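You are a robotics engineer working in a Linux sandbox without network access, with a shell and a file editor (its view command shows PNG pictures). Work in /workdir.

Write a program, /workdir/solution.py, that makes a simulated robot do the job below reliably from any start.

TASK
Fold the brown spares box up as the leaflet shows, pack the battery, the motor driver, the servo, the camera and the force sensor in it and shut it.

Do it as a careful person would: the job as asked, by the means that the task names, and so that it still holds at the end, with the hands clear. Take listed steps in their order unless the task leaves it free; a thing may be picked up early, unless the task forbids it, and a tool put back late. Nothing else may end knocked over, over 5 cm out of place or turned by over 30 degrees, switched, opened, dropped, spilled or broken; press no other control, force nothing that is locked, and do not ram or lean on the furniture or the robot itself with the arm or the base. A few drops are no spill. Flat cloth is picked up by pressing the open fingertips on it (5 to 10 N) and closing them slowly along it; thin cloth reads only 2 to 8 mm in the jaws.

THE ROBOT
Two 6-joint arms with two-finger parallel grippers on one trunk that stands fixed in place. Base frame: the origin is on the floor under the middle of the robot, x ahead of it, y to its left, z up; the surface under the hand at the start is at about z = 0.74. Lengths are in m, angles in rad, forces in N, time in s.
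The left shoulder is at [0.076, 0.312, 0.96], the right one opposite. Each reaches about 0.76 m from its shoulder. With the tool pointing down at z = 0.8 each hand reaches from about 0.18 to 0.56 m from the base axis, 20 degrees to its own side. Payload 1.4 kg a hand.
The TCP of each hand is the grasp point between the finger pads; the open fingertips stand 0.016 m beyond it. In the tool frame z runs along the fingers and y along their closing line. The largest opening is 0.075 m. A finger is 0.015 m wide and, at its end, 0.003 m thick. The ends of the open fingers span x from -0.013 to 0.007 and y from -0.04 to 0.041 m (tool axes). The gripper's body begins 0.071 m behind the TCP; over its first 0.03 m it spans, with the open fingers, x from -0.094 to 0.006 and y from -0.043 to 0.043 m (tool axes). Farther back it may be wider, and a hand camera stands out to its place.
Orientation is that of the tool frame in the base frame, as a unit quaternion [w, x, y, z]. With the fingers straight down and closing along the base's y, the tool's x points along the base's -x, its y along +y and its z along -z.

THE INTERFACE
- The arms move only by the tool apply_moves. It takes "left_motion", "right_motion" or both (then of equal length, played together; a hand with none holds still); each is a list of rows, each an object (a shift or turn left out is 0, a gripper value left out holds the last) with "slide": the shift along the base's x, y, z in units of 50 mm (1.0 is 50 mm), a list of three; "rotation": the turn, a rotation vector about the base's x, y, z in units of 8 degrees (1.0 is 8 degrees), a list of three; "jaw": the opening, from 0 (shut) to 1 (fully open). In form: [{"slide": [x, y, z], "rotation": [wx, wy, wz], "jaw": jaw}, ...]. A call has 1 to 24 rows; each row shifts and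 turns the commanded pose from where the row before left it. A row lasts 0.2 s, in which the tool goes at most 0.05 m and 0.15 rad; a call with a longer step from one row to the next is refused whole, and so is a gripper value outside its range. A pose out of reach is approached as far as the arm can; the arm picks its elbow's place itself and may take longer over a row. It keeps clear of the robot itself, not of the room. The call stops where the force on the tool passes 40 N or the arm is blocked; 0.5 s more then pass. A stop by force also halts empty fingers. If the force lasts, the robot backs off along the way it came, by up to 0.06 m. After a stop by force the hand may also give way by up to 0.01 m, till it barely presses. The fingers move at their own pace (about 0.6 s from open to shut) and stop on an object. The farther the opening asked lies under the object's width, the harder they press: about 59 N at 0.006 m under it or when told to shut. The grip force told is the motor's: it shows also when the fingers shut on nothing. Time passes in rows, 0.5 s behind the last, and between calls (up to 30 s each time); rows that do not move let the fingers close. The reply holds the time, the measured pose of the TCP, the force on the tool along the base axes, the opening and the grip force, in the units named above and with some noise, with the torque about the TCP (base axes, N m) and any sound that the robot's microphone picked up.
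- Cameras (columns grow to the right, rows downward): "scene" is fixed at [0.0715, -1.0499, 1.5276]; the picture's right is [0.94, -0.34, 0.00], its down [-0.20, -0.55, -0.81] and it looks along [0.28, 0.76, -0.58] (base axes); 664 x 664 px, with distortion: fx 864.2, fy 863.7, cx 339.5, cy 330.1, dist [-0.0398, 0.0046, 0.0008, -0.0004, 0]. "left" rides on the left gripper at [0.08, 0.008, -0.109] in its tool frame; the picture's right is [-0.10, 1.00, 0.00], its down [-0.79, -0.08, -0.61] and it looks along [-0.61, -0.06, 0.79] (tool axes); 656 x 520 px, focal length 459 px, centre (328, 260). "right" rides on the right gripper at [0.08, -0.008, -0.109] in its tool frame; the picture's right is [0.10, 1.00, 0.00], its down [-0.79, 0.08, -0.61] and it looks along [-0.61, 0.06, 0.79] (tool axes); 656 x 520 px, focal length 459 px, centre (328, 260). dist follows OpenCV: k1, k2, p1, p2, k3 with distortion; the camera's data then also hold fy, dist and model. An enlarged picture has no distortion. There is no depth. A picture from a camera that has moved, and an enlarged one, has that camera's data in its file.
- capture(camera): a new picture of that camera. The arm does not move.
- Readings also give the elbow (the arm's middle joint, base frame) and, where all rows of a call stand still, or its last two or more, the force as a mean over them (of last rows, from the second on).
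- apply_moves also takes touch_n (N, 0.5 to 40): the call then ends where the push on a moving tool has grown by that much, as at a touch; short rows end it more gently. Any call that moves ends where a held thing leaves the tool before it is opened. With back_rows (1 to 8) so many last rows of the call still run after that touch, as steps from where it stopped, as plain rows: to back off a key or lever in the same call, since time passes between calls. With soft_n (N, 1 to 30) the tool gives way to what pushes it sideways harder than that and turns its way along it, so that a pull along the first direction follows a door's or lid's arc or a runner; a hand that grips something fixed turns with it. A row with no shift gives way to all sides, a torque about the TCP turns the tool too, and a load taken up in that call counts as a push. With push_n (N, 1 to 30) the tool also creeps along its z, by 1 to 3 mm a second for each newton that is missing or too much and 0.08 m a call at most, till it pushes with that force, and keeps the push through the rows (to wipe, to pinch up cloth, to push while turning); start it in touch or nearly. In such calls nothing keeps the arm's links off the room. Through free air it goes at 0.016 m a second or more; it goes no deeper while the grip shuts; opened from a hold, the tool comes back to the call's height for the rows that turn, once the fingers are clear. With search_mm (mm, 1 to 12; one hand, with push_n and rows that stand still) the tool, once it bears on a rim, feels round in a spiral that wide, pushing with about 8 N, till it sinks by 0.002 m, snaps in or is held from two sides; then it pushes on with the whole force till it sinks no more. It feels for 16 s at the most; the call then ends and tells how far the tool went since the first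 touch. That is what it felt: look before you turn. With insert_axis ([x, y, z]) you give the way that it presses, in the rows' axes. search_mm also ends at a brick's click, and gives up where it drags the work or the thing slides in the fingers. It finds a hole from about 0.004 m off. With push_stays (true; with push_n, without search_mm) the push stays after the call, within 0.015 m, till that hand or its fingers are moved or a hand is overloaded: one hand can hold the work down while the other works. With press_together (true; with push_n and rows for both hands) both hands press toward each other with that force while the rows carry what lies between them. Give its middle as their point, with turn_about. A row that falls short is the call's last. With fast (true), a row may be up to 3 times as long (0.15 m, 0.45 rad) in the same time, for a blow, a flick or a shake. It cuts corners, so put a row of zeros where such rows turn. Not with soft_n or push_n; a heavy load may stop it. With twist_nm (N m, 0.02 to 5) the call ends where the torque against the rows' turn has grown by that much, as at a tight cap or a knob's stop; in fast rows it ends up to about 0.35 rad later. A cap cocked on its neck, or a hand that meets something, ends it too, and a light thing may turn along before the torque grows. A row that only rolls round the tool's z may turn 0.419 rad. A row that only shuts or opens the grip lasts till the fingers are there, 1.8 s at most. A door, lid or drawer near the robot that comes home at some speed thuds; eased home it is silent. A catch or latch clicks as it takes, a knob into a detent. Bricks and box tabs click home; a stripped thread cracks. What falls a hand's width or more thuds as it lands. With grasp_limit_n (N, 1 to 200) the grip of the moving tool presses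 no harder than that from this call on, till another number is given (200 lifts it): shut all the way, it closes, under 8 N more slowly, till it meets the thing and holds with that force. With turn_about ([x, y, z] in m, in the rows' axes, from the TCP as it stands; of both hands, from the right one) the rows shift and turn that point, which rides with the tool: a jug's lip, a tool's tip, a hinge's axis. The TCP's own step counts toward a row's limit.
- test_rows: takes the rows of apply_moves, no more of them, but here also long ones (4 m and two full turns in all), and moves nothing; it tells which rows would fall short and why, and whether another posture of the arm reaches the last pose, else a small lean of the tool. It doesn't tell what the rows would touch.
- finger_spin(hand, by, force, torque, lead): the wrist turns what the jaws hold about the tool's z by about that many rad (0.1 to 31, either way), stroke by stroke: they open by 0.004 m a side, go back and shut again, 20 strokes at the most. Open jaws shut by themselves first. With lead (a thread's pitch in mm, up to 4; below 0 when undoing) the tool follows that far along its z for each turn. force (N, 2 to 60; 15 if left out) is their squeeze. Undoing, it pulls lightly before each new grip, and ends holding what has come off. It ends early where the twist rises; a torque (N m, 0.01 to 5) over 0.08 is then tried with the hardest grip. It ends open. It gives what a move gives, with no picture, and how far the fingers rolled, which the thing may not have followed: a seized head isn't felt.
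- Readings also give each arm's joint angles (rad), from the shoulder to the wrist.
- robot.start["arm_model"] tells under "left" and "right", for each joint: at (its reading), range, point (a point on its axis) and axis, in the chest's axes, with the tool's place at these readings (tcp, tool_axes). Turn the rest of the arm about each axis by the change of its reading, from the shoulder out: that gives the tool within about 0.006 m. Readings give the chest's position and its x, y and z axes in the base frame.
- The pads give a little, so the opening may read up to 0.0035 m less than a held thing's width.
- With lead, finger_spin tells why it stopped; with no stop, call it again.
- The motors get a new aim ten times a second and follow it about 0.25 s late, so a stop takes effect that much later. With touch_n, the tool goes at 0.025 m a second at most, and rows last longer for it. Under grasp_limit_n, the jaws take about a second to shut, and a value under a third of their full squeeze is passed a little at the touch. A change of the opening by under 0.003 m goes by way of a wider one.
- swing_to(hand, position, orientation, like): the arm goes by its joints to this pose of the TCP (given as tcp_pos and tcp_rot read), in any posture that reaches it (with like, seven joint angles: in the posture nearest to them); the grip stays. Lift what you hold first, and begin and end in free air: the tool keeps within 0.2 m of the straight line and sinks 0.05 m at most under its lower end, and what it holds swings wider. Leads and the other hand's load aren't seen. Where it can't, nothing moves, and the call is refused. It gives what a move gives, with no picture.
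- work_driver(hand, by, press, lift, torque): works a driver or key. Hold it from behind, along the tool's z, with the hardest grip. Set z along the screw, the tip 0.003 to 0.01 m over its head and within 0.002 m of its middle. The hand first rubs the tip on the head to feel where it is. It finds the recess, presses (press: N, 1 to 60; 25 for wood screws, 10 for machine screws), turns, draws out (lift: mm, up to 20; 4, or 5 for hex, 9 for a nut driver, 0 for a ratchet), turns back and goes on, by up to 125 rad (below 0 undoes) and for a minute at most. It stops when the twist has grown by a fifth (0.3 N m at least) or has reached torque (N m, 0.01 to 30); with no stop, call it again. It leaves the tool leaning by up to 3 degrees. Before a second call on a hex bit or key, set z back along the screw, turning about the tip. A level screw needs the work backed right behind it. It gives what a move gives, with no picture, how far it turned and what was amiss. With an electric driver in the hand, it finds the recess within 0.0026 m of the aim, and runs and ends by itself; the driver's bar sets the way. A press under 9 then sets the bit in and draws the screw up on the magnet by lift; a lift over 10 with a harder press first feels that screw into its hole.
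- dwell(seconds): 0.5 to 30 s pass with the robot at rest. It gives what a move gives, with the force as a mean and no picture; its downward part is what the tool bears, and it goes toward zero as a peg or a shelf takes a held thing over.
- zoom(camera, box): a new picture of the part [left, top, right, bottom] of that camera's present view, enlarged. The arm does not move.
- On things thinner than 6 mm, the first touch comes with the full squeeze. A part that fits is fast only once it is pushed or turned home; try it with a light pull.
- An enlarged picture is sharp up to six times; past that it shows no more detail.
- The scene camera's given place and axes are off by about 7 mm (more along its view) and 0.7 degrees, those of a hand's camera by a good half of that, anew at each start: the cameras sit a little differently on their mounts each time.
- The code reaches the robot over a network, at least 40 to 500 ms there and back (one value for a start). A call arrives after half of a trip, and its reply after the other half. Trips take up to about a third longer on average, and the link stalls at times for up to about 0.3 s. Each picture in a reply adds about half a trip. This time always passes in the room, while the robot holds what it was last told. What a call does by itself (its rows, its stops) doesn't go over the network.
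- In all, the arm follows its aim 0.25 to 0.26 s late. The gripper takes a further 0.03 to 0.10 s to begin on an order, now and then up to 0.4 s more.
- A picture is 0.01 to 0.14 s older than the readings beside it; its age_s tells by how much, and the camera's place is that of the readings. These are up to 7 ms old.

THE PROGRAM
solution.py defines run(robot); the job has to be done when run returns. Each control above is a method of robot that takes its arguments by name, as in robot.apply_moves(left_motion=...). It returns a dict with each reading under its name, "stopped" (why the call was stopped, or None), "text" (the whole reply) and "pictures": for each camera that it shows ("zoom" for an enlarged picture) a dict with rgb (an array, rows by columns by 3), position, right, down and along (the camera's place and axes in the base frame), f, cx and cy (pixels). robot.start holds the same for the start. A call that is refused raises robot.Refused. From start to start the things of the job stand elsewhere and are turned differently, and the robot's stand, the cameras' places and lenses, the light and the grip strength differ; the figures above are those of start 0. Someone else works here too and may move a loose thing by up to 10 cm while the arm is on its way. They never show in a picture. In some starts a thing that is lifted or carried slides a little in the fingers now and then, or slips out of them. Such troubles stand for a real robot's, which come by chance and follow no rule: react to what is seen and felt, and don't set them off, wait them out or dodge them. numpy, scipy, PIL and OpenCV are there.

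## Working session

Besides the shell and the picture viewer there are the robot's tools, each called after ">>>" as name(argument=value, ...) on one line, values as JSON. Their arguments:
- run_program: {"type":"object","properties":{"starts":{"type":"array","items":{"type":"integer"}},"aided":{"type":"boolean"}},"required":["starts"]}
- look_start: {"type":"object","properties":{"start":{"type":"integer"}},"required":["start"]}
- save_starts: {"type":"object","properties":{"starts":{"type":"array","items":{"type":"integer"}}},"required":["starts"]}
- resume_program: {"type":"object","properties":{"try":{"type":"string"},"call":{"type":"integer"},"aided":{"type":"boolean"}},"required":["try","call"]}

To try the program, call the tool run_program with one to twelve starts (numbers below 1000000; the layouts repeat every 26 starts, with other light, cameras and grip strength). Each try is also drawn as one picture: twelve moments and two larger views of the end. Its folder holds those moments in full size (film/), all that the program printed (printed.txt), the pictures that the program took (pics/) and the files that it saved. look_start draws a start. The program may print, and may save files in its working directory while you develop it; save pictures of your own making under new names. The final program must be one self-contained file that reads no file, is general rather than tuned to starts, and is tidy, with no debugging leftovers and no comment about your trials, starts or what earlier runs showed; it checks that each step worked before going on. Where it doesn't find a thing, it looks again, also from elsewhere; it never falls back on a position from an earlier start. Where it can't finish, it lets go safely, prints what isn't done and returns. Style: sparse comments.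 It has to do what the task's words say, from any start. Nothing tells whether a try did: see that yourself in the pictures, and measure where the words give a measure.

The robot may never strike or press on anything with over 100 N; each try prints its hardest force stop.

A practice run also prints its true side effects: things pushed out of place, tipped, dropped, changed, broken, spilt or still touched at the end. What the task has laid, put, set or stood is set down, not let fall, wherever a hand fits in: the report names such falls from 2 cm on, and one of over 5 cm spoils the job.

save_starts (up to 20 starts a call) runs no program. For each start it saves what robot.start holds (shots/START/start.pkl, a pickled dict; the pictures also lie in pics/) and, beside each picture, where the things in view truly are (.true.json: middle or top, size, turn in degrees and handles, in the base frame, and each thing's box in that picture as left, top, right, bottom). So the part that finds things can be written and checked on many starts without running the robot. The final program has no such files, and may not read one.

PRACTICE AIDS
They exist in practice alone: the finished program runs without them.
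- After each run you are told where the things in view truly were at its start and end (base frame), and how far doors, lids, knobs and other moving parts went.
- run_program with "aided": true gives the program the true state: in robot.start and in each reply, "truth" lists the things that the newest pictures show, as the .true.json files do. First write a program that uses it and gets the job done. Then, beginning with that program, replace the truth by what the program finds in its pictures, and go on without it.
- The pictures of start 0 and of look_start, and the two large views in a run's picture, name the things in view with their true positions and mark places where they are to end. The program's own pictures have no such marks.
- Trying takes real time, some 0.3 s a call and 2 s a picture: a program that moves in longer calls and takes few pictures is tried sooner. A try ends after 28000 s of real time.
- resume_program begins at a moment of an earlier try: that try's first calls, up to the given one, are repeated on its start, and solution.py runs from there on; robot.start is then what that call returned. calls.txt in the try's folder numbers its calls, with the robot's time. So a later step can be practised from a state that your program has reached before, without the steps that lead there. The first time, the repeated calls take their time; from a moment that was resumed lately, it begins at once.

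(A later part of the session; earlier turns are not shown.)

View /workdir/v/a.png

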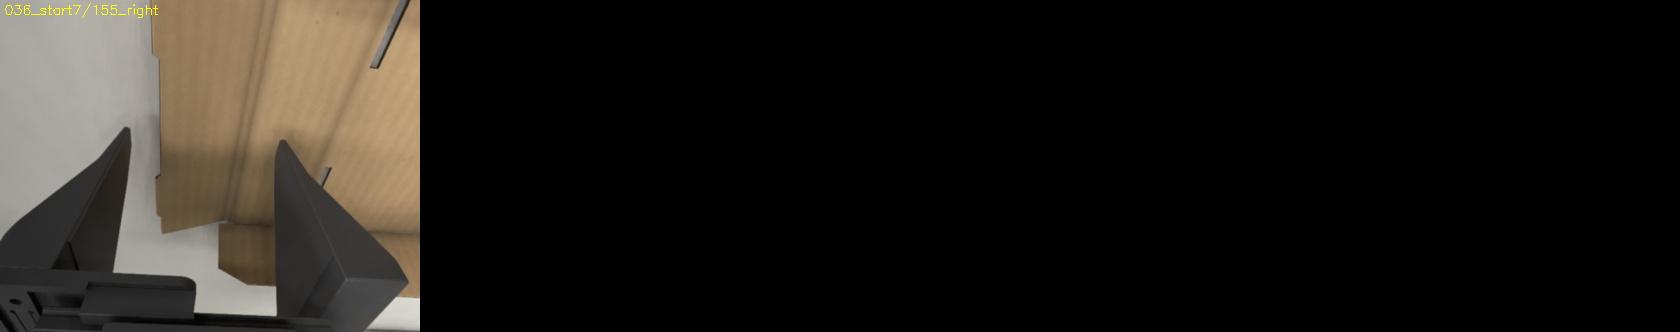

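```bash
cd /workdir && ls && ls src exp tools && wc -l src/* && cat mk lg py
```

```text
__pycache__
exp
lg
mk
pics
py
runs
shots
solution.py
src
start0
tools
v
exp:
arm1.py
base0.py
e1.py
e2.py
e3.py
e4.py
e5.py
e6.py
e7.py
e8.py
e9.py
f1.py
f2.py
h1.py
p1.py
rec.py
s1.py

src:
a_geom.py
b_view.py
c_box.py
d_arm.py
e_bench.py
g_fold.py

tools:
cal0.py
dev.py
dry.py
fits.py
flat.py
lay.py
mont.py
show.sh
top.py
util.py
  120 src/a_geom.py
   83 src/b_view.py
  279 src/c_box.py
  253 src/d_arm.py
  137 src/e_bench.py
  214 src/g_fold.py
 1086 total
#!/bin/bash
# mk NAME [RUNDIRPREFIX CALL]
cat src/[a-y]_*.py exp/$1.py exp/rec.py > solution.py
[ -n "$2" ] && python3 - <<P >> solution.py
import pickle,glob,base64
S=pickle.load(open(glob.glob('runs/$2*')[0]+'/states.pkl','rb'))
print('_CALL=$3;_STATE=',base64.b64encode(S[$3]))
P
python3 -m py_compile solution.py
#!/bin/bash
d=$(ls -d runs/${1}* | tail -1); cut -c1-220 $d/log.txt | tail -n ${2:-200}
#!/bin/bash
PYTHONPATH=$PYTHONPATH:/workdir/tools python3 "${@:--}"
```

```bash
cd /workdir && cat src/a_geom.py src/b_view.py src/c_box.py
```

```text
"""Folds the brown spares box, packs the five parts in it and shuts it."""
import itertools
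import re

import cv2
import numpy as np
from scipy.optimize import least_squares

TABLE = 0.74
CARD = 0.003
ROW = 0.2


class Failed(Exception):
    pass


# Frames: 4 x 4 matrices, angles in degrees, mm() takes millimetres.

def unit(v):
    v = np.asarray(v, float)
    return v / (np.linalg.norm(v, axis=-1, keepdims=True) + 1e-12)


def dot(a, b):
    return np.sum(a * b, axis=-1)


def sind(deg):
    return np.sin(np.radians(deg))


def cosd(deg):
    return np.cos(np.radians(deg))


def atand(y, x):
    return np.degrees(np.arctan2(y, x))


def wrap(deg, period=360):
    return (deg + period / 2) % period - period / 2


def expm(w):
    return cv2.Rodrigues(np.array(w, float))[0]


def logm(R):
    v = np.array([R[2, 1] - R[1, 2], R[0, 2] - R[2, 0], R[1, 0] - R[0, 1]]) / 2
    s, c = np.linalg.norm(v), (np.trace(R) - 1) / 2
    if s < 1e-6:
        return v if c > 0 else cv2.Rodrigues(np.ascontiguousarray(R))[0].ravel()
    return v * np.arctan2(s, c) / s


def frame(R=None, p=(0, 0, 0)):
    T = np.eye(4)
    if R is not None:
        T[:3, :3] = R
    T[:3, 3] = p
    return T


def shift(x=0.0, y=0.0, z=0.0):
    return frame(None, (x, y, z))


def mm(x=0.0, y=0.0, z=0.0):
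    return frame(None, (x / 1000, y / 1000, z / 1000))


def turn(axis, deg):
    c, s = cosd(deg), sind(deg)
    i, j = (axis + 1) % 3, (axis + 2) % 3
    T = np.eye(4)
    T[i, i], T[i, j], T[j, i], T[j, j] = c, -s, s, c
    return T


def rx(deg):
    return turn(0, deg)


def ry(deg):
    return turn(1, deg)


def rz(deg):
    return turn(2, deg)


def inv(T):
    return frame(T[:3, :3].T, -T[:3, :3].T @ T[:3, 3])


def apply(T, points):
    return np.asarray(points, float) @ T[:3, :3].T + T[:3, 3]


def gap(A, B):
    return np.r_[B[:3, 3] - A[:3, 3], logm(B[:3, :3] @ A[:3, :3].T)]


def nudged(T, step):
    return frame(expm(step[3:]) @ T[:3, :3], T[:3, 3] + step[:3])


def blend(A, B, s):
    return nudged(A, s * gap(A, B))


def heading(T):
    return atand(T[1, 0], T[0, 0])


def on_table(x, y, yaw=0.0):
    return shift(x, y, TABLE) @ rz(yaw)


# Pictures

FINGER = np.array([(7, 0, 1), (7, 3, 1), (-6, 0, 1), (-6, 3, 1), (7, 22, -55), (7, 22, -95), (7, 0, -95), (-62, 0, -95)])


def sample(image, uv):
    flat = (np.reshape(uv, (len(uv), -1, 2)) - 0.5).astype(np.float32)
    return cv2.remap(image, flat, None, cv2.INTER_LINEAR).reshape(np.shape(uv)[:-1] + image.shape[2:])


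def blur(image, sigma):
    return cv2.GaussianBlur(image.astype(np.float32), (0, 0), sigma)


def grow(mask, radius):
    disc = cv2.getStructuringElement(cv2.MORPH_ELLIPSE, (2 * abs(radius) + 1,) * 2)
    return (cv2.dilate if radius > 0 else cv2.erode)(mask.astype(np.uint8), disc) > 0


class View:
    """A white-balanced picture with its camera's pose and the part of it that the fingers leave free."""

    def __init__(self, picture):
        rgb = np.ascontiguousarray(picture["rgb"], np.uint8)
        self.focal = np.array([picture["f"], picture.get("fy", picture["f"])], float)
        self.centre = np.array([picture["cx"], picture["cy"]], float)
        if picture.get("dist") is not None:
            lens = np.r_[np.c_[np.diag(self.focal), self.centre], [[0, 0, 1]]]
            rgb = cv2.undistort(rgb, lens, np.array(picture["dist"], float))
        u, _, v = np.linalg.svd(np.c_[picture["right"], picture["down"], picture["along"]])
        self.pose = frame(u @ v, picture["position"])
        rgb = blur(rgb, 0.8) + 1
        level = rgb.mean(2)
        grey = (np.ptp(rgb, axis=2) < 0.2 * level) & (level > 70) & (level < 245)
        cast = np.median(rgb[grey] / level[grey, None], axis=0) if grey.sum() > 2000 else 1
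        self.rgb = (rgb / cast).astype(np.float32)
        red, green, blue = np.moveaxis(self.rgb, 2, 0)
        self.level = self.rgb.mean(2)
        self.warmth = red - blue
        self.hue = (green - blue) / np.maximum(self.warmth, 1)
        self.tint = self.warmth / self.level
        self.brown = (self.tint > 0.25) & (self.tint < 0.95) & (self.hue > 0.35) & (self.hue < 0.76) & (self.warmth > 14)
        self.free = np.zeros(level.shape, bool)
        self.free[3:-3, 3:-3] = True

    def project(self, points):
        p = apply(inv(self.pose), points)
        return self.centre + self.focal * p[..., :2] / np.maximum(p[..., 2:], 0.005)

    def on_plane(self, uv, z):
        rays = np.insert((uv - self.centre) / self.focal, 2, 1, axis=-1) @ self.pose[:3, :3].T
        return self.pose[:3, 3] + rays * (z - self.pose[2, 3]) / np.minimum(rays[..., 2:], -0.05)

    def shows(self, uv):
        return sample(self.free.astype(np.float32), uv) > 0.99

    def outline(self, points, hull=True):
        corners = np.clip((self.project(points) - 0.5) * 8, -1e6, 1e6).astype(np.int32)
        return cv2.fillPoly(np.zeros(self.free.shape, np.uint8), [cv2.convexHull(corners) if hull else corners], 1, shift=3) > 0

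    def hide_hand(self, tip, opening):
        for side in (1, -1):
            finger = (FINGER + (0, opening / 2, 0)) * (1, side, 1) / 1000
            self.free &= ~grow(self.outline(apply(tip, finger)), 5)
        body = np.array(list(itertools.product((-95, 12), (-90, 90), (-80, -120)))) / 1000
        self.free &= ~self.outline(apply(tip, body))

    def fingertip(self, guess):
        """Pixel of the fingertip near the guess, or None where its ground is not plain and light."""
        left, top = int(guess[0]) - 45, int(guess[1]) - 45
        red = cv2.resize(self.rgb[top:top + 100, left:left + 90, 0], None, fx=4, fy=4, interpolation=cv2.INTER_CUBIC)
        dark, light = np.percentile(red[-40:], 10), np.percentile(red[:160], 30)
        _, parts = cv2.connectedComponents((red < (dark + light) / 2).astype(np.uint8))
        if light < 1.6 * dark or not parts[-1].any():
            return None
        finger = parts == np.argmax(np.bincount(parts[-1])[1:]) + 1
        widths = finger.sum(1) / 4
        row = np.argmax(widths >= 2.5)
        if not 4 < row < 315 or not 23 < widths[row + 80] < 33 or not 8 < widths[row + 24] < 16:
            return None
        return np.array([left + (np.nonzero(finger[row:row + 8])[1].mean() + 0.5) / 4, top + row / 4])


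# The blank, in mm from the middle of its base, y toward the lid.

class Panel:
    def __init__(self, name, parent, hinge, facing, outline):
        self.name, self.parent = name, parent
        self.hinge = mm(*hinge) @ rz(facing)
        self.outline = np.array(outline, float)
        if cv2.contourArea(self.outline.astype(np.float32), oriented=True) < 0:
            self.outline = self.outline[::-1]
        self.width = ((self.outline - hinge) @ self.hinge[:2, 0]).max()


def symmetric(*half):
    return list(half) + [(-x, y) for x, y in half[::-1]]


def cut_blank():
    panels = [
        Panel("base", None, (0, 0), 0, symmetric((91.5, -86.5), (91.5, 86.5))),
        Panel("front wall", "base", (0, -86.5), -90, symmetric((93, -134.5), (93, -92), (91.5, -86.5))),
        Panel("wall top", "front wall", (0, -134.5), -90, symmetric((89, -141.4), (89, -134.5))),
        Panel("inner wall", "wall top", (0, -141.4), -90,
              symmetric((33, -187.5), (35, -190.5), (67, -190.5), (68.5, -187.5), (86.3, -187.5), (89, -141.4))),
        Panel("back wall", "base", (0, 86.5), 90, symmetric((91.5, 86.5), (91.5, 134.5))),
        Panel("lid", "back wall", (0, 134.5), 90, symmetric((87.3, 134.5), (87.3, 297.7))),
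        Panel("flap", "lid", (0, 297.7), 90, symmetric((82, 297.7), (70.5, 337.5))),
    ]
    for side, s in (("right", 1), ("left", -1)):
        for name, parent, (x, y), facing, outline in (
            ("side", "base", (91.5, 0), 90 - 90 * s, [(91.5, -83.3), (139.5, -83.3), (139.5, 83.3), (91.5, 83.3)]),
            ("front ear", f"{side} side", (116, -83.3), -90,
             [(95, -83.3), (95, -143.3), (128, -143.3), (137.6, -123.7), (137.6, -83.3)]),
            ("back ear", f"{side} side", (116, 83.3), 90,
             [(95, 83.3), (137.6, 83.3), (137.6, 119), (128, 138.5), (95, 138.5)]),
            ("wing", "lid", (87.3, 230), 90 - 90 * s,
             [(87.3, 141), (95, 142.3), (102, 147.5), (110, 157), (118, 168), (127, 185), (127, 275.5), (87.3, 291)]),
        ):
            panels.append(Panel(f"{side} {name}", parent, (s * x, y), facing, np.array(outline) * (s, 1)))
    return {panel.name: panel for panel in panels}


PANELS = cut_blank()
NAMES = list(PANELS)
SLOTS = [np.array([(x, -82.6), (x, -77.6), (x + 37, -77.6), (x + 37, -82.6)]) for x in (-69, 32)]
SHEET_CORNER, SHEET_SCALE = np.array([-150, -200]), 4


def draw_sheet():
    sheet = np.full((550 * SHEET_SCALE, 300 * SHEET_SCALE), 255, np.uint8)
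    for number, outline in [*enumerate(panel.outline for panel in PANELS.values()), *((255, slot) for slot in SLOTS)]:
        corners = np.round(((outline - SHEET_CORNER) * SHEET_SCALE - 0.5) * 8).astype(np.int32)
        cv2.fillPoly(sheet, [corners], number, shift=3)
    return sheet


SHEET = draw_sheet()


def panel_at(flat):
    cell = np.clip((flat[..., :2] * 1000 - SHEET_CORNER) * SHEET_SCALE, 0, np.array(SHEET.shape[::-1]) - 1).astype(int)
    return SHEET[cell[..., 1], cell[..., 0]]


def trace_rims():
    rows = []
    for number, outline in [*enumerate(panel.outline for panel in PANELS.values()), *((0, slot) for slot in SLOTS)]:
        for a, b in zip(outline, np.roll(outline, -1, axis=0)):
            count = int(np.linalg.norm(b - a) / 4.5)
            dx, dy = unit(b - a)
            rows += [(number, *(a + (b - a) * (i + 0.5) / count) / 1000, 0, dy, -dx, 0) for i in range(count)]
    rows = np.array(rows)
    return rows[:, 0].astype(int), rows[:, 1:4], rows[:, 4:]


def chain(name):
    return chain(PANELS[name].parent) + [name] if PANELS[name].parent else []


RIM_PANEL, RIM, RIM_OUT = trace_rims()
RIM_CUT = panel_at(RIM + 0.0008 * RIM_OUT) == 255
CARRIES = np.array([[hinge in chain(name) for hinge in NAMES] for name in NAMES])
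GRID = np.array([(x, y, 0) for x in range(-135, 136, 10) for y in range(-185, 336, 10)]) / 1000
GRID = GRID[panel_at(GRID) < 255]


class Box:
    """Pose and crease angles of the blank, kept up to date by fitting its edges to pictures."""

    def __init__(self, pose):
        self.pose = pose
        self.angle = dict.fromkeys(NAMES, 0.0)
        self.doubt = dict.fromkeys(NAMES, 0.1)

    def expect(self, name, angle, doubt):
        self.angle[name], self.doubt[name] = angle, doubt

    def frames(self, changed=()):
        angle = {**self.angle, **dict(changed)}
        frames = {None: self.pose @ shift(z=CARD / 2)}
        for name, panel in PANELS.items():
            frames[name] = frames[panel.parent] @ panel.hinge @ ry(-angle[name]) @ inv(panel.hinge)
        return np.array([frames[name] for name in NAMES])

    def frame(self, name, changed=()):
        return self.frames(changed)[NAMES.index(name)]

    def hinge(self, name):
        """Frame on a crease: x toward the unfolded panel, z to the side that it folds to."""
        return self.frame(PANELS[name].parent) @ PANELS[name].hinge

    def cloud(self, changed=(), without=()):
        flat, owner = np.r_[GRID, RIM[::2]], np.r_[panel_at(GRID), RIM_PANEL[::2]]
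        T = self.frames(changed)[owner]
        points = np.einsum("nij,nj->ni", T[:, :3, :3], flat) + T[:, :3, 3]
        return points[~np.isin(owner, [NAMES.index(name) for name in without])]

    def edges(self, view, changed=(), among=None):
        """Edge points that the view should show: panel, point, pixel, normal, width of the cut face, card behind."""
        frames, eye = self.frames(changed), view.pose[:3, 3]
        index = np.arange(len(RIM)) if among is None else np.flatnonzero(among[RIM_PANEL])
        owner, T = RIM_PANEL[index], frames[RIM_PANEL[index]]
        middle = np.einsum("nij,nj->ni", T[:, :3, :3], RIM[index]) + T[:, :3, 3]
        out, face = np.einsum("nij,nj->ni", T[:, :3, :3], RIM_OUT[index]), T[:, :3, 2]
        sight = unit(eye - middle)
        along = np.cross(face, out)
        across = unit(np.cross(along, sight))
        across *= np.sign(dot(across, out))[:, None]
        lift = CARD / 2 * np.where(RIM_CUT[index, None], face * np.sign(dot(face, sight))[:, None], across)
        point = middle + lift
        uv = view.project(point)
        normal = unit((view.project(point + 0.001 * along) - uv)[:, ::-1] * (1, -1))
        normal *= np.sign(dot(normal, view.project(point + 0.001 * across) - uv))[:, None]
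        band = np.maximum(dot(view.project(middle - lift) - uv, normal), 0) * RIM_CUT[index]
        beyond = middle + across * (np.abs(dot(lift, across)) + 0.001)[:, None]
        hidden, backed = np.zeros((2, len(index)), bool)
        for number, panel in enumerate(frames):
            source, targets = apply(inv(panel), eye), apply(inv(panel), [point, beyond])
            reach = source[2] / (source[2] - targets[..., 2:] + 1e-12)
            hit = (panel_at(source + reach * (targets - source)) == number) & (owner != number) & (reach[..., 0] > 0)
            hidden |= hit[0] & (reach[0, :, 0] < 1)
            backed |= hit[1]
        plain = ~backed | (band > 1.0)
        keep = ~hidden & plain & (np.abs(dot(face, sight)) > 0.04) & view.shows(uv) & view.shows(uv + normal * (band[:, None] + 3))
        return [values[keep] for values in (owner, point, uv, normal, band, backed)]

    @staticmethod
    def contrast(view, uv, normal, band, backed, reach):
        """How much each place along each normal looks like the edge of card, with its dark cut face."""
        steps = np.arange(-reach, reach + 1)[None, :, None, None]
        beside = np.linspace(-6, 6, 5)[None, None, :, None] * (normal[:, ::-1] * (1, -1))[:, None, None]

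        def warmth(offset):
            place = uv[:, None, None] + (steps + np.reshape(offset, (-1, 1, 1, 1))) * normal[:, None, None]
            return sample(view.warmth, place + beside).mean(2)

        inside = warmth(-1.5)
        drop = 0.6 * (inside - warmth(1.5)) + np.where(backed, -0.5, 0.4)[:, None] * (warmth(band - 1.5) - warmth(band + 1.5))
        shown = view.shows(uv[:, None] + steps[..., 0] * normal[:, None])
        return shown * drop / (np.maximum(inside, 0) + 15)

    def search_pose(self, view, spread, swing):
        sure = CARRIES @ np.array([self.doubt[name] for name in NAMES]) < 4
        _, point, _, normal, _, backed = self.edges(view, among=sure)
        if (~backed).sum() < 10:
            return
        card = blur(view.brown & view.free, 4) / (blur(view.free, 4) + 1e-3)
        slope = np.dstack(np.gradient(card)[::-1]) * view.free[..., None]
        steps = np.arange(-int(spread / 0.003), int(spread / 0.003) + 1) * 0.003
        moves = np.array([(x, y, 0) for x in steps for y in steps])
        best = (0, self.pose)
        for yaw in np.arange(-int(swing / 1.5), int(swing / 1.5) + 1) * 1.5:
            turned = apply(self.pose @ rz(yaw) @ inv(self.pose), point[~backed])
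            score = -dot(sample(slope, view.project(turned + moves[:, None])), normal[~backed]).sum(1)
            score *= 1 - 0.1 * dot(moves, moves) / spread ** 2 - 0.1 * (yaw / swing) ** 2
            if score.max() > best[0]:
                best = (score.max(), shift(*moves[score.argmax()]) @ self.pose @ rz(yaw))
        self.pose = best[1]

    def search_angle(self, view, name):
        tried = self.angle[name] + np.arange(-3 * self.doubt[name], 3 * self.doubt[name], 1.5)
        scores = []
        for angle in tried:
            _, _, *edge = self.edges(view, {name: angle}, CARRIES[:, NAMES.index(name)])
            seen = np.minimum(self.contrast(view, *edge, 3).max(1), 0.3) - 0.12 if len(edge[0]) else np.zeros(1)
            scores.append(seen.sum() - 0.05 * ((angle - self.angle[name]) / self.doubt[name]) ** 2)
        self.angle[name] = tried[np.argmax(scores)]

    def fit(self, view, spread=0.02, swing=6, camera=(0.002, 0.4), reaches=(12, 8, 5, 4, 3, 3)):
        """Fits box and camera to the view. Returns, for each panel, how many edge points were due and found."""
        if spread > 0.004:
            self.search_pose(view, spread, swing)
        doubts = np.array([self.doubt[name] for name in NAMES])
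        sigma = np.r_[[camera[0]] * 3, np.radians([camera[1]] * 3), spread, spread, np.radians(np.r_[swing, doubts])]
        moved = np.zeros(len(sigma))
        if doubts.max() > 2.5:
            self.refine(view, sigma, moved, reaches[:3], CARRIES @ doubts < 4)
            for name in NAMES:
                if self.doubt[name] > 2.5:
                    self.search_angle(view, name)
        due, found, view.covariance = self.refine(view, sigma, moved, reaches)
        for name, doubt in zip(NAMES, np.degrees(np.sqrt(np.diag(view.covariance)[9:]))):
            self.doubt[name] = min(self.doubt[name], max(doubt, 1.0))
        return due, found

    def silhouette(self, view):
        shape = np.zeros(view.free.shape, bool)
        for panel, T in zip(PANELS.values(), self.frames()):
            for z in (-CARD / 2, CARD / 2):
                shape |= view.outline(apply(T, np.insert(panel.outline / 1000, 2, z, axis=1)), hull=False)
        return shape

    def track(self, view, spread, swing):
        """Fits to the view, searching more widely if need be. Returns whether the fit is to be believed."""
        before, tries = (self.pose, view.pose, dict(self.angle), dict(self.doubt)), []
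        _, patches = cv2.connectedComponents(grow(view.brown, -2).astype(np.uint8))
        for reach, turning, floor in ((spread, swing, 0), (0.06, 12, 0), (0.06, 12, 10)):
            self.pose, view.pose, self.angle = before[0], before[1], dict(before[2])
            self.doubt = {name: max(doubt, floor * (doubt > 0.5)) for name, doubt in before[3].items()}
            due, found = self.fit(view, reach, turning)
            shape, bare = self.silhouette(view), (np.abs(view.tint) < 0.12) & (view.level > 100)
            wrong = grow(view.free & np.where(shape, bare, (patches > 0) & np.isin(patches, patches[shape])), -3).sum() / 4000
            score = found.sum() / (due.sum() + 5) - min(wrong, 0.2)
            view.score = score, wrong
            tries.append((score - 0.03 * len(tries), self.pose, view.pose, self.angle, self.doubt))
            if score > 0.68:
                break
        score, *state = max(tries, key=lambda entry: entry[0])
        self.pose, view.pose, self.angle, self.doubt = state if score > 0.5 else before
        return score > 0.5

    def refine(self, view, sigma, moved, reaches, among=None):
        due, found, weight = np.zeros(len(NAMES)), np.zeros(len(NAMES)), np.diag(sigma ** -2.0)
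        for reach in reaches:
            owner, point, uv, normal, band, backed = self.edges(view, among=among)
            if len(owner) < 8:
                break
            contrast = self.contrast(view, uv, normal, band, backed, reach + 1)
            steps = np.arange(-reach, reach + 1)
            peak = np.argmax(contrast[:, 1:-1] * (1 - 0.4 * (steps / reach) ** 2), axis=1)
            before, top, after = (contrast[np.arange(len(peak)), peak + i] for i in range(3))
            miss = steps[peak] + np.clip((after - before) / (2 * np.maximum(2 * top - before - after, 1e-3)), -1, 1)
            trust = 0.5 * np.clip(top / 0.15 - 0.7, 0, 1) / (1 + (miss / (0.45 * reach)) ** 2) ** 2
            pull = np.stack([dot(view.project(point + 1e-4 * axis) - uv, normal) for axis in np.eye(3)], axis=1) / 1e-4
            hinges = self.frames() @ np.array([panel.hinge for panel in PANELS.values()])
            folds = -dot(np.cross(point[:, None] - hinges[:, :3, 3], pull[:, None]), hinges[:, :3, 1]) * CARRIES[owner]
            J = np.c_[-pull, -np.cross(point - view.pose[:3, 3], pull),
                      pull[:, :2], np.cross(point - self.pose[:3, 3], pull)[:, 2], folds]
            weight = J.T @ (trust[:, None] * J) + np.diag(sigma ** -2.0)
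            step = np.linalg.solve(weight, J.T @ (trust * miss) - moved / sigma ** 2)
            moved += step
            view.pose = nudged(view.pose, step[:6])
            self.pose = shift(*step[6:8]) @ self.pose @ rz(np.degrees(step[8]))
            for name, change in zip(NAMES, np.degrees(step[9:])):
                self.angle[name] += change
            due = np.bincount(owner, minlength=len(NAMES))
            found = np.bincount(owner[(top > 0.13) & (np.abs(miss) < 2)], minlength=len(NAMES))
        return due, found, np.linalg.inv(weight)


def find_blank(views):
    """Rough pose of the flat blank from the brown in the views, and how well it fits."""
    cell, half = 0.005, 75
    ground = np.stack(np.meshgrid(np.arange(-0.2, 1.15, cell), np.arange(-0.8, 0.8, cell), [TABLE + CARD]), axis=-1)[:, :, 0]
    votes = np.zeros(ground.shape[:2], np.float32)
    for view in views:
        bare = ~view.brown & (view.level > 90)
        votes += sample((view.free * (view.brown - 0.6 * bare)).astype(np.float32), view.project(ground))
    votes = np.clip(votes, -0.8, 1)
    steps = np.arange(-half, half + 1) * cell
    patch = np.stack(np.meshgrid(steps, steps, [0]), axis=-1)[:, :, 0]
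    best = (-1, None)
    for yaw in range(-180, 180, 3):
        shape = (panel_at(apply(rz(-yaw), patch)) < 255).astype(np.float32)
        _, score, _, (column, row) = cv2.minMaxLoc(cv2.matchTemplate(votes, shape / shape.sum(), cv2.TM_CCORR))
        if score > best[0]:
            best = (score, on_table(*ground[row + half, column + half, :2], yaw))
    return best
```

```bash
cd /workdir && cat src/d_arm.py
```

```text
# The arms. Poses are those of the fingertips' middle, with the tool's axes.

DOWN = ry(180)
TIP = mm(z=16)
LOW = np.array([-148, -88, 28, -88, -88, -118])
HIGH = np.array([148, 118, 175, 88, 88, 118])
STIFFNESS = np.array([250, 230, 190, 19, 19, 11])
SAG = np.array([0.04, 0.1, 0.3])
# Spread of the errors: joint zeros, shoulder place, camera place and turn, sag.
SPREAD = np.r_[[2.0] * 6, [0.008] * 3, [0.004] * 3, [0.008] * 3, 0.7 * SAG]
# Balls (x, y, z, radius) that cover a finger and the rest of the hand.
FINGER_BALLS = np.array([(0, 2, -6, 6), (2, 4, -16, 7), (-9, 2, -16, 6), (0, 6, -30, 9), (-16, 2, -30, 7), (-2, 9, -46, 12),
                         (-24, 3, -46, 9), (-4, 11, -68, 15), (-32, 6, -68, 14)])
HAND_BALLS = np.array([(-20, 25, -105, 25), (-20, -25, -105, 25), (-68, 25, -105, 25), (-68, -25, -105, 25),
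                       (-44, 0, -145, 33), (-44, 0, -185, 38), (40, 0, -130, 10), (88, 0, -135, 18)])


class Stopped(Failed):
    pass


def links(side, q):
    shoulder = shift(0.06, 0.3 * side, 0.96) @ rz(q[0]) @ shift(0.02) @ ry(q[1])
    elbow = shoulder @ shift(z=0.264) @ ry(q[2] - 90)
    wrist = elbow @ shift(0.245, 0, 0.06) @ ry(q[3])
    cross = wrist @ shift(0.074) @ rz(-q[4])
    return np.array([shoulder, elbow, wrist, cross, cross @ rx(q[5]) @ shift(0.1663, 0, -0.044) @ ry(90)])


def joints(side, tcp):
    w = apply(tcp, (-0.044, 0, -0.1663)) - (0.06, 0.3 * side, 0.96)
    q0 = atand(w[1], w[0])
    local = rz(-q0) @ tcp
    z = local[:3, 2]
    pitch, q4 = atand(-z[2], z[0]), -atand(z[1], np.hypot(z[0], z[2]))
    y = (rz(q4) @ ry(-pitch) @ local)[:3, 1]
    r, h = np.hypot(w[0], w[1]) - 0.02 - 0.074 * cosd(pitch), w[2] + 0.074 * sind(pitch)
    a, b, d = 0.264, np.hypot(0.245, 0.06), np.hypot(r, h)
    q1 = atand(r, h) - np.degrees(np.arccos(np.clip((a * a + d * d - b * b) / (2 * a * d), -1, 1)))
    bend = np.degrees(np.arccos(np.clip((d * d - a * a - b * b) / (2 * a * b), -1, 1)))
    q2 = bend + atand(0.06, 0.245)
    return np.array([q0, q1, q2, pitch - q1 - q2 + 90, q4, atand(y[2], y[1])])


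def sag_torques(side, q):
    r = links(side, np.r_[0, q[1:]])[:, 0, 3]
    places = np.array([(r[0] + r[1]) / 2, (r[1] + r[2]) / 2, r[3] + 0.45 * (r[3] - r[2])])
    return np.array([np.array([12.8, 8.8, 13.9])[i:] @ (places[i:] - r[i]) for i in range(3)])


def apart(balls, others):
    distance = np.linalg.norm(balls[:, None, :3] - others[None, :, :3], axis=2)
    return (distance - balls[:, None, 3] - others[None, :, 3]).min()


class Arm:
    def __init__(self, rig, name):
        self.rig, self.name, self.side = rig, name, 1 if name == "left" else -1
        self.errors, self.bias = np.zeros(len(SPREAD)), np.zeros(3)
        self.mount = inv(self.read()) @ View(rig.robot.start["pictures"][name]).pose
        self.opening = min(75.0, self.width)
        self.restart()

    def restart(self):
        self.sent, self.goal, self.push, self.rows = self.read(), self.pose, np.zeros(3), []

    def read(self):
        w, *v = self.rig.readings[f"{self.name}_tcp_rot"]
        return frame(expm(unit(v) * 2 * np.arctan2(np.linalg.norm(v), w)), self.rig.readings[f"{self.name}_tcp_pos"])

    @property
    def pose(self):
        return shift(*self.bias) @ self.true(self.read(), self.errors)

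    @property
    def width(self):
        return self.rig.readings[f"{self.name}_grip_width"] * 1000

    @property
    def force(self):
        return np.array(self.rig.readings[f"{self.name}_ft_force"])

    def drift(self, q, errors):
        return errors[:6] + np.r_[0, (SAG + errors[15:]) * sag_torques(self.side, q), 0, 0]

    def true(self, tcp, errors):
        q = joints(self.side, tcp)
        return shift(*errors[6:9]) @ links(self.side, q + self.drift(q, errors))[-1] @ TIP

    def camera(self, errors):
        return inv(TIP) @ nudged(self.mount, errors[9:15])

    def posture(self, pose):
        q = joints(self.side, shift(*-self.errors[6:9] - self.bias) @ pose @ inv(TIP))
        return q - self.drift(q, self.errors)

    def placed(self, q):
        return shift(*self.errors[6:9] + self.bias) @ links(self.side, q + self.drift(q, self.errors))[-1] @ TIP

    def believed(self, pose):
        return links(self.side, self.posture(pose))[-1] @ TIP

    def slack(self, pose):
        q = self.posture(pose)
        return min((q - LOW).min(), (HIGH - q).min())

    def balls(self, pose, opening=None):
        finger = FINGER_BALLS + (0, (self.opening if opening is None else opening) / 2, 0, 0)
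        hand = np.r_[finger, finger * (1, -1, 1, 1), HAND_BALLS] / 1000
        _, elbow, wrist, _, _ = links(self.side, joints(self.side, pose @ inv(TIP)))
        forearm = np.r_[np.linspace(wrist[:3, 3], elbow[:3, 3], 5), [apply(wrist, (0.07, 0, 0.06))]]
        return np.r_[np.c_[apply(pose, hand[:, :3]), hand[:, 3]], np.c_[forearm, [0.042] * 6]]

    def order(self, pose, push):
        """The command that takes the tip to the pose and makes the soft joints push there."""
        q = self.posture(pose)
        if push.any():
            tips = np.array([(links(self.side, q + step)[-1] @ TIP)[:3, 3] for step in np.r_[[[0] * 6], np.eye(6) / 100]])
            q = q + np.degrees((tips[1:] - tips[0]) / np.radians(0.01) @ push / STIFFNESS)
        return links(self.side, np.clip(q, LOW, HIGH))[-1]

    def to(self, *poses, speed=0.17, push=(0, 0, 0)):
        """Queues an eased motion through the poses; the push (N) builds up on the way to the first."""
        poses = [self.goal, *poses]
        pushes = np.r_[[self.push], np.broadcast_to(push, (len(poses) - 1, 3))]
        steps = np.array([gap(a, b) for a, b in zip(poses, poses[1:])])
        changes = [steps[:, :3] / speed, steps[:, 3:] / 0.66, np.diff(pushes, axis=0) / 60]
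        times = np.r_[0, np.cumsum(np.linalg.norm(changes, axis=2).max(0) + 1e-6)]
        pace = np.convolve(np.ones(int(np.ceil(times[-1] / ROW))), np.ones(1 + int(speed / 0.05)))
        for place in np.interp(np.cumsum(pace) / pace.sum() * times[-1], times, np.arange(len(poses))):
            i = min(int(place), len(steps) - 1)
            s = place - i
            self.rows.append((nudged(poses[i], s * steps[i]), (1 - s) * pushes[i] + s * pushes[i + 1], self.opening))
        self.goal, self.push = poses[-1], pushes[-1]
        return self

    def step(self, pose):
        self.goal = pose
        return self.wait(1)

    def land(self, pose):
        return self.to(mm(z=8) @ pose, speed=0.14).to(pose, speed=0.021)

    def press(self, newtons):
        return self.to(self.goal, speed=0.05, push=(0, 0, -newtons))

    def jaw(self, opening, rows=0):
        self.opening = float(np.clip(opening, 0, 75))
        return self.wait(rows)

    def wait(self, rows):
        self.rows += [(self.goal, self.push, self.opening)] * rows
        return self

    def go(self, **options):
        self.rig.play(**options)
        return self

    def take(self, count):
        rows = []
        for pose, push, opening in self.rows[:count]:
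            step = gap(self.sent, self.order(pose, push))
            step /= max(1, np.linalg.norm(step[:3]) / 0.049, np.linalg.norm(step[3:]) / 0.148)
            self.sent = nudged(self.sent, step)
            rows.append({"slide": (step[:3] / 0.05).tolist(), "rotation": (np.degrees(step[3:]) / 8).tolist(), "jaw": opening / 75})
        return rows

    def view(self):
        view = View(self.rig.robot.capture(camera=self.name)["pictures"][self.name])
        view.arm, view.tcp, view.opening = self, view.pose @ inv(self.mount), self.width
        self.aim(view)
        return view

    def aim(self, view):
        tip = self.true(view.tcp, self.errors)
        view.pose = tip @ self.camera(self.errors)
        view.hide_hand(tip, view.opening)

    def trust(self, view):
        """Takes over where the fitted view says the tip is."""
        bias = gap(self.true(view.tcp, self.errors), view.pose @ inv(self.camera(self.errors)))[:3]
        self.goal, self.bias = shift(*bias - self.bias) @ self.goal, bias

    def tip_pixels(self, view, errors):
        tips = apply(inv(self.camera(errors)), [(0.006, s * (view.opening / 2000 + 0.0019), 0) for s in (-1, 1)])
        return view.centre + view.focal * tips[:, :2] / tips[:, 2:]


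class Rig:
    def __init__(self, robot):
        self.robot, self.readings = robot, {}
        self.note(robot.start)
        self.left, self.right = self.arms = Arm(self, "left"), Arm(self, "right")

    def other(self, arm):
        return self.left if arm is self.right else self.right

    def note(self, reply):
        self.readings.update(reply, pictures=None)

    def play(self, carrying=False, **options):
        """Runs what both arms have queued. Card easing in the jaws stops a call, too, but not the motion."""
        arms = [arm for arm in self.arms if arm.rows or arm.push.any()]
        left = max((len(arm.rows) for arm in arms), default=0)
        for arm in arms:
            arm.wait(left - len(arm.rows))
        while left:
            count = int(np.ceil(left / np.ceil(left / 24)))
            reply = self.robot.apply_moves(**{f"{arm.name}_motion": arm.take(count) for arm in arms}, **options)
            self.note(reply)
            trouble = reply["stopped"] or "hand out of reach" in reply["text"] and "an arm fell short"
            eased = re.search(r"row (\d+).*held thing left", reply["text"])
            if trouble and (carrying or not eased):
                for arm in self.arms:
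                    arm.restart()
                raise Stopped(trouble)
            count = max(1, int(eased[1])) if eased else count
            left -= count
            for arm in self.arms:
                arm.rows, arm.sent = arm.rows[count:], arm.read() if eased else arm.sent

    def rest(self, seconds):
        self.note(self.robot.dwell(seconds=seconds))

    def calibrate(self, groups):
        """Fits the arms' errors to groups of (box pose, fitted views) and returns the corrected box poses."""
        size = len(SPREAD)
        noise = np.diag(np.r_[[0.0006] * 3, [0.002] * 3] ** 2)
        whiten = {view: np.linalg.inv(np.linalg.cholesky(view.covariance[:6, :6] + noise)) for _, views in groups for view in views}

        def corrected(x):
            return [shift(*move[:2] / 20) @ pose @ rz(10 * move[2]) for (pose, _), move in zip(groups, x[2 * size:].reshape(-1, 3))]

        def misses(x):
            errors = dict(zip(self.arms, x[:2 * size].reshape(2, -1) * SPREAD))
            result = []
            for (_, views), pose in zip(groups, corrected(x)):
                for view in views:
                    arm = view.arm
                    camera = arm.true(view.tcp, errors[arm]) @ arm.camera(errors[arm])
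                    result += [*whiten[view] @ gap(camera, pose @ view.in_box)]
                    for seen, due in zip(view.tips, arm.tip_pixels(view, errors[arm])):
                        result += [] if seen is None else [*(seen - due) / 0.7]
            return np.r_[x, 2.5 * np.arcsinh(np.array(result) / 2.5)]

        guess = np.r_[self.left.errors / SPREAD, self.right.errors / SPREAD, np.zeros(3 * len(groups))]
        x = least_squares(misses, guess, method="lm", ftol=1e-3).x
        for arm, errors in zip(self.arms, x[:2 * size].reshape(2, -1) * SPREAD):
            arm.errors, arm.bias = errors, np.zeros(3)
            arm.goal = arm.true(arm.sent, errors)
        return corrected(x)
```

```bash
cd /workdir && cat src/e_bench.py
```

```text
# The bench: what is where, how to get about without touching it, and how to look at it.

BODY = np.array([(-1, -0.4, 0.8), (0.168, 0.4, 0.87)])


def off_block(balls, block):
    outside = np.maximum(block[0] - balls[:, :3], balls[:, :3] - block[1])
    return (np.linalg.norm(np.maximum(outside, 0), axis=1) + np.minimum(outside.max(1), 0) - balls[:, 3]).min()


def as_balls(points, radius):
    return np.insert(np.reshape(points, (-1, 3)), 3, radius, axis=1)


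def tilted(pose, toward, deg):
    """The pose with the hand leaning about the tip toward a heading."""
    return frame((rz(toward) @ ry(deg) @ rz(-toward) @ pose)[:3, :3], pose[:3, 3])


def height(pose):
    return (pose[2, 3] - TABLE) * 1000


class Sighting:
    """What a fitted view tells about its arm's errors."""

    def __init__(self, view, box):
        self.arm, self.tcp, self.opening, self.covariance = view.arm, view.tcp, view.opening, view.covariance
        self.centre, self.focal, self.in_box = view.centre, view.focal, inv(box.pose) @ view.pose
        self.tips = [view.fingertip(guess) if view.opening > 45 else None for guess in self.arm.tip_pixels(view, self.arm.errors)]


class Bench:
    def __init__(self, robot):
        self.rig = Rig(robot)
        self.left, self.right = self.arms = self.rig.arms
        self.box, self.parts, self.blocks, self.groups = None, {}, [], []

    def clearance(self, arm, pose, opening=None, cloud=None, other=True):
        balls = arm.balls(pose, opening)
        believed = arm.balls(arm.believed(pose), opening)
        gaps = [off_block(believed, BODY), *(off_block(balls, block) for block in self.blocks)]
        gaps += [apart(balls, part.balls()) for part in self.parts.values() if part.loose]
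        if cloud is not None:
            gaps += [apart(balls, as_balls(cloud, 0.003))]
        if other:
            mate = self.rig.other(arm)
            gaps += [apart(believed, mate.balls(mate.believed(mate.goal))) - 0.02]
        return min(gaps)

    def within_reach(self, arm, pose):
        shoulder = atand(0.3 * arm.side - pose[1, 3], 0.06 - pose[0, 3])
        leans = [tilted(pose, shoulder, lean) for lean in (0, 8, 16, -8, 24, -16, 32, 40, 50, 60, 75)]
        return max(leans, key=lambda leaning: min(arm.slack(leaning), 2))

    def route(self, arm, goal):
        """The lowest way to the goal that keeps clear, and by how much it fails to."""
        cloud = self.box.cloud() if self.box else None
        wanted = min(0.014, *(self.clearance(arm, pose, cloud=cloud) - 0.002 for pose in (arm.goal, goal)))
        routes = []
        for floor, outward in [(floor, outward) for outward in (0, 0.06) for floor in (0, 50, 80, 110, 150, 200, 250)]:
            ends = [arm.posture(self.within_reach(arm, mm(z=max(0, floor - height(pose))) @ shift(outward) @ pose))
                    for pose in (arm.goal, goal)]
            steps = 2 + int(np.abs(ends[1] - ends[0]).max() / 6)
            way = [arm.placed(q) for q in np.linspace(*ends, steps)] + [goal]
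            checked = way + [blend(arm.goal, way[0], 0.5), blend(way[-2], goal, 0.5)]
            routes.append((max(0, wanted - min(self.clearance(arm, pose, cloud=cloud) for pose in checked)), way))
            if not routes[-1][0]:
                break
        return min(routes, key=lambda route: route[0])

    def travel(self, arm, goal):
        lack, way = self.route(arm, goal)
        mate = self.rig.other(arm)
        if not mate.push.any() and min(apart(arm.balls(pose), mate.balls(mate.goal)) for pose in way) < 0.04:
            self.park(mate).go()
            lack, way = self.route(arm, goal)
        if lack > 0.012:
            raise Failed(f"no clear way for the {arm.name} hand")
        return arm.to(*way, speed=0.23)

    def park(self, arm):
        return arm.to(*self.route(arm, on_table(0.3, 0.37 * arm.side) @ mm(z=200) @ DOWN)[1], speed=0.23)

    def scene(self):
        return View(self.rig.robot.capture(camera="scene")["pictures"]["scene"])

    def look(self, arm, spread=0.012, swing=4):
        """Ends the queued motion, takes a picture and updates the box and the hand's place from it."""
        self.rig.play()
        view = arm.view()
        if self.box.track(view, spread, swing):
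            arm.trust(view)
        print('   score', np.array(view.score))
        return view

    def survey(self):
        start = self.rig.robot.start["pictures"]
        views = [View(start["scene"])]
        for x, y, yaw in ((0.27, 0.3, 0), (0.37, 0.3, -65)):
            for arm in self.arms:
                arm.jaw(75).to(on_table(x, y * arm.side, yaw * arm.side) @ mm(z=215) @ DOWN, speed=0.23)
            self.rig.play()
            views += [arm.view() for arm in self.arms]
        score, pose = find_blank(views)
        if score < 0.5:
            raise Failed("the blank is not to be seen")
        self.box = Box(pose)
        x, y, _ = apply(pose, (0, 0.07, 0))
        for ahead, z, yaw, lean, opening in ((-0.06, 90, 0, -10, 75), (0, 120, 75, 12, 52), (0, 110, -75, -5, 75)):
            for arm in self.arms:
                place = on_table(np.clip(x, 0.39, 0.45) + ahead, np.clip(y, -0.05, 0.08) + 0.15 * arm.side - 0.03 * sind(yaw))
                arm.jaw(opening).to(self.within_reach(arm, place @ mm(z=z) @ rx(lean) @ rz(yaw) @ DOWN), speed=0.23)
            self.rig.play()
            views += [arm.view() for arm in self.arms]
        self.calibrate(views[1:])
        return views

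    def calibrate(self, views):
        for spread, swing, camera, reaches in ((0.06, 12, (0.015, 4), (25, 25, 15, 10, 6, 4, 3, 3)),
                                               (0.02, 3, (0.015, 4), (15, 10, 6, 4, 3, 3))):
            pose, good = self.box.pose, []
            for view in views:
                self.box.pose = pose
                view.arm.aim(view)
                self.box.fit(view, spread, swing, camera, reaches)
                due, found = self.box.fit(view, 1e-4, 0.01, camera, (3,))
                if found.sum() > max(60, 0.8 * due.sum()):
                    good.append(Sighting(view, self.box))
            if min(sum(view.arm is arm for view in good) for arm in self.arms) < 1:
                raise Failed("the blank's edges are not to be seen")
            self.groups = [(pose, good)]
            self.box.pose, = self.rig.calibrate(self.groups)
        for view in views:
            view.arm.aim(view)
```

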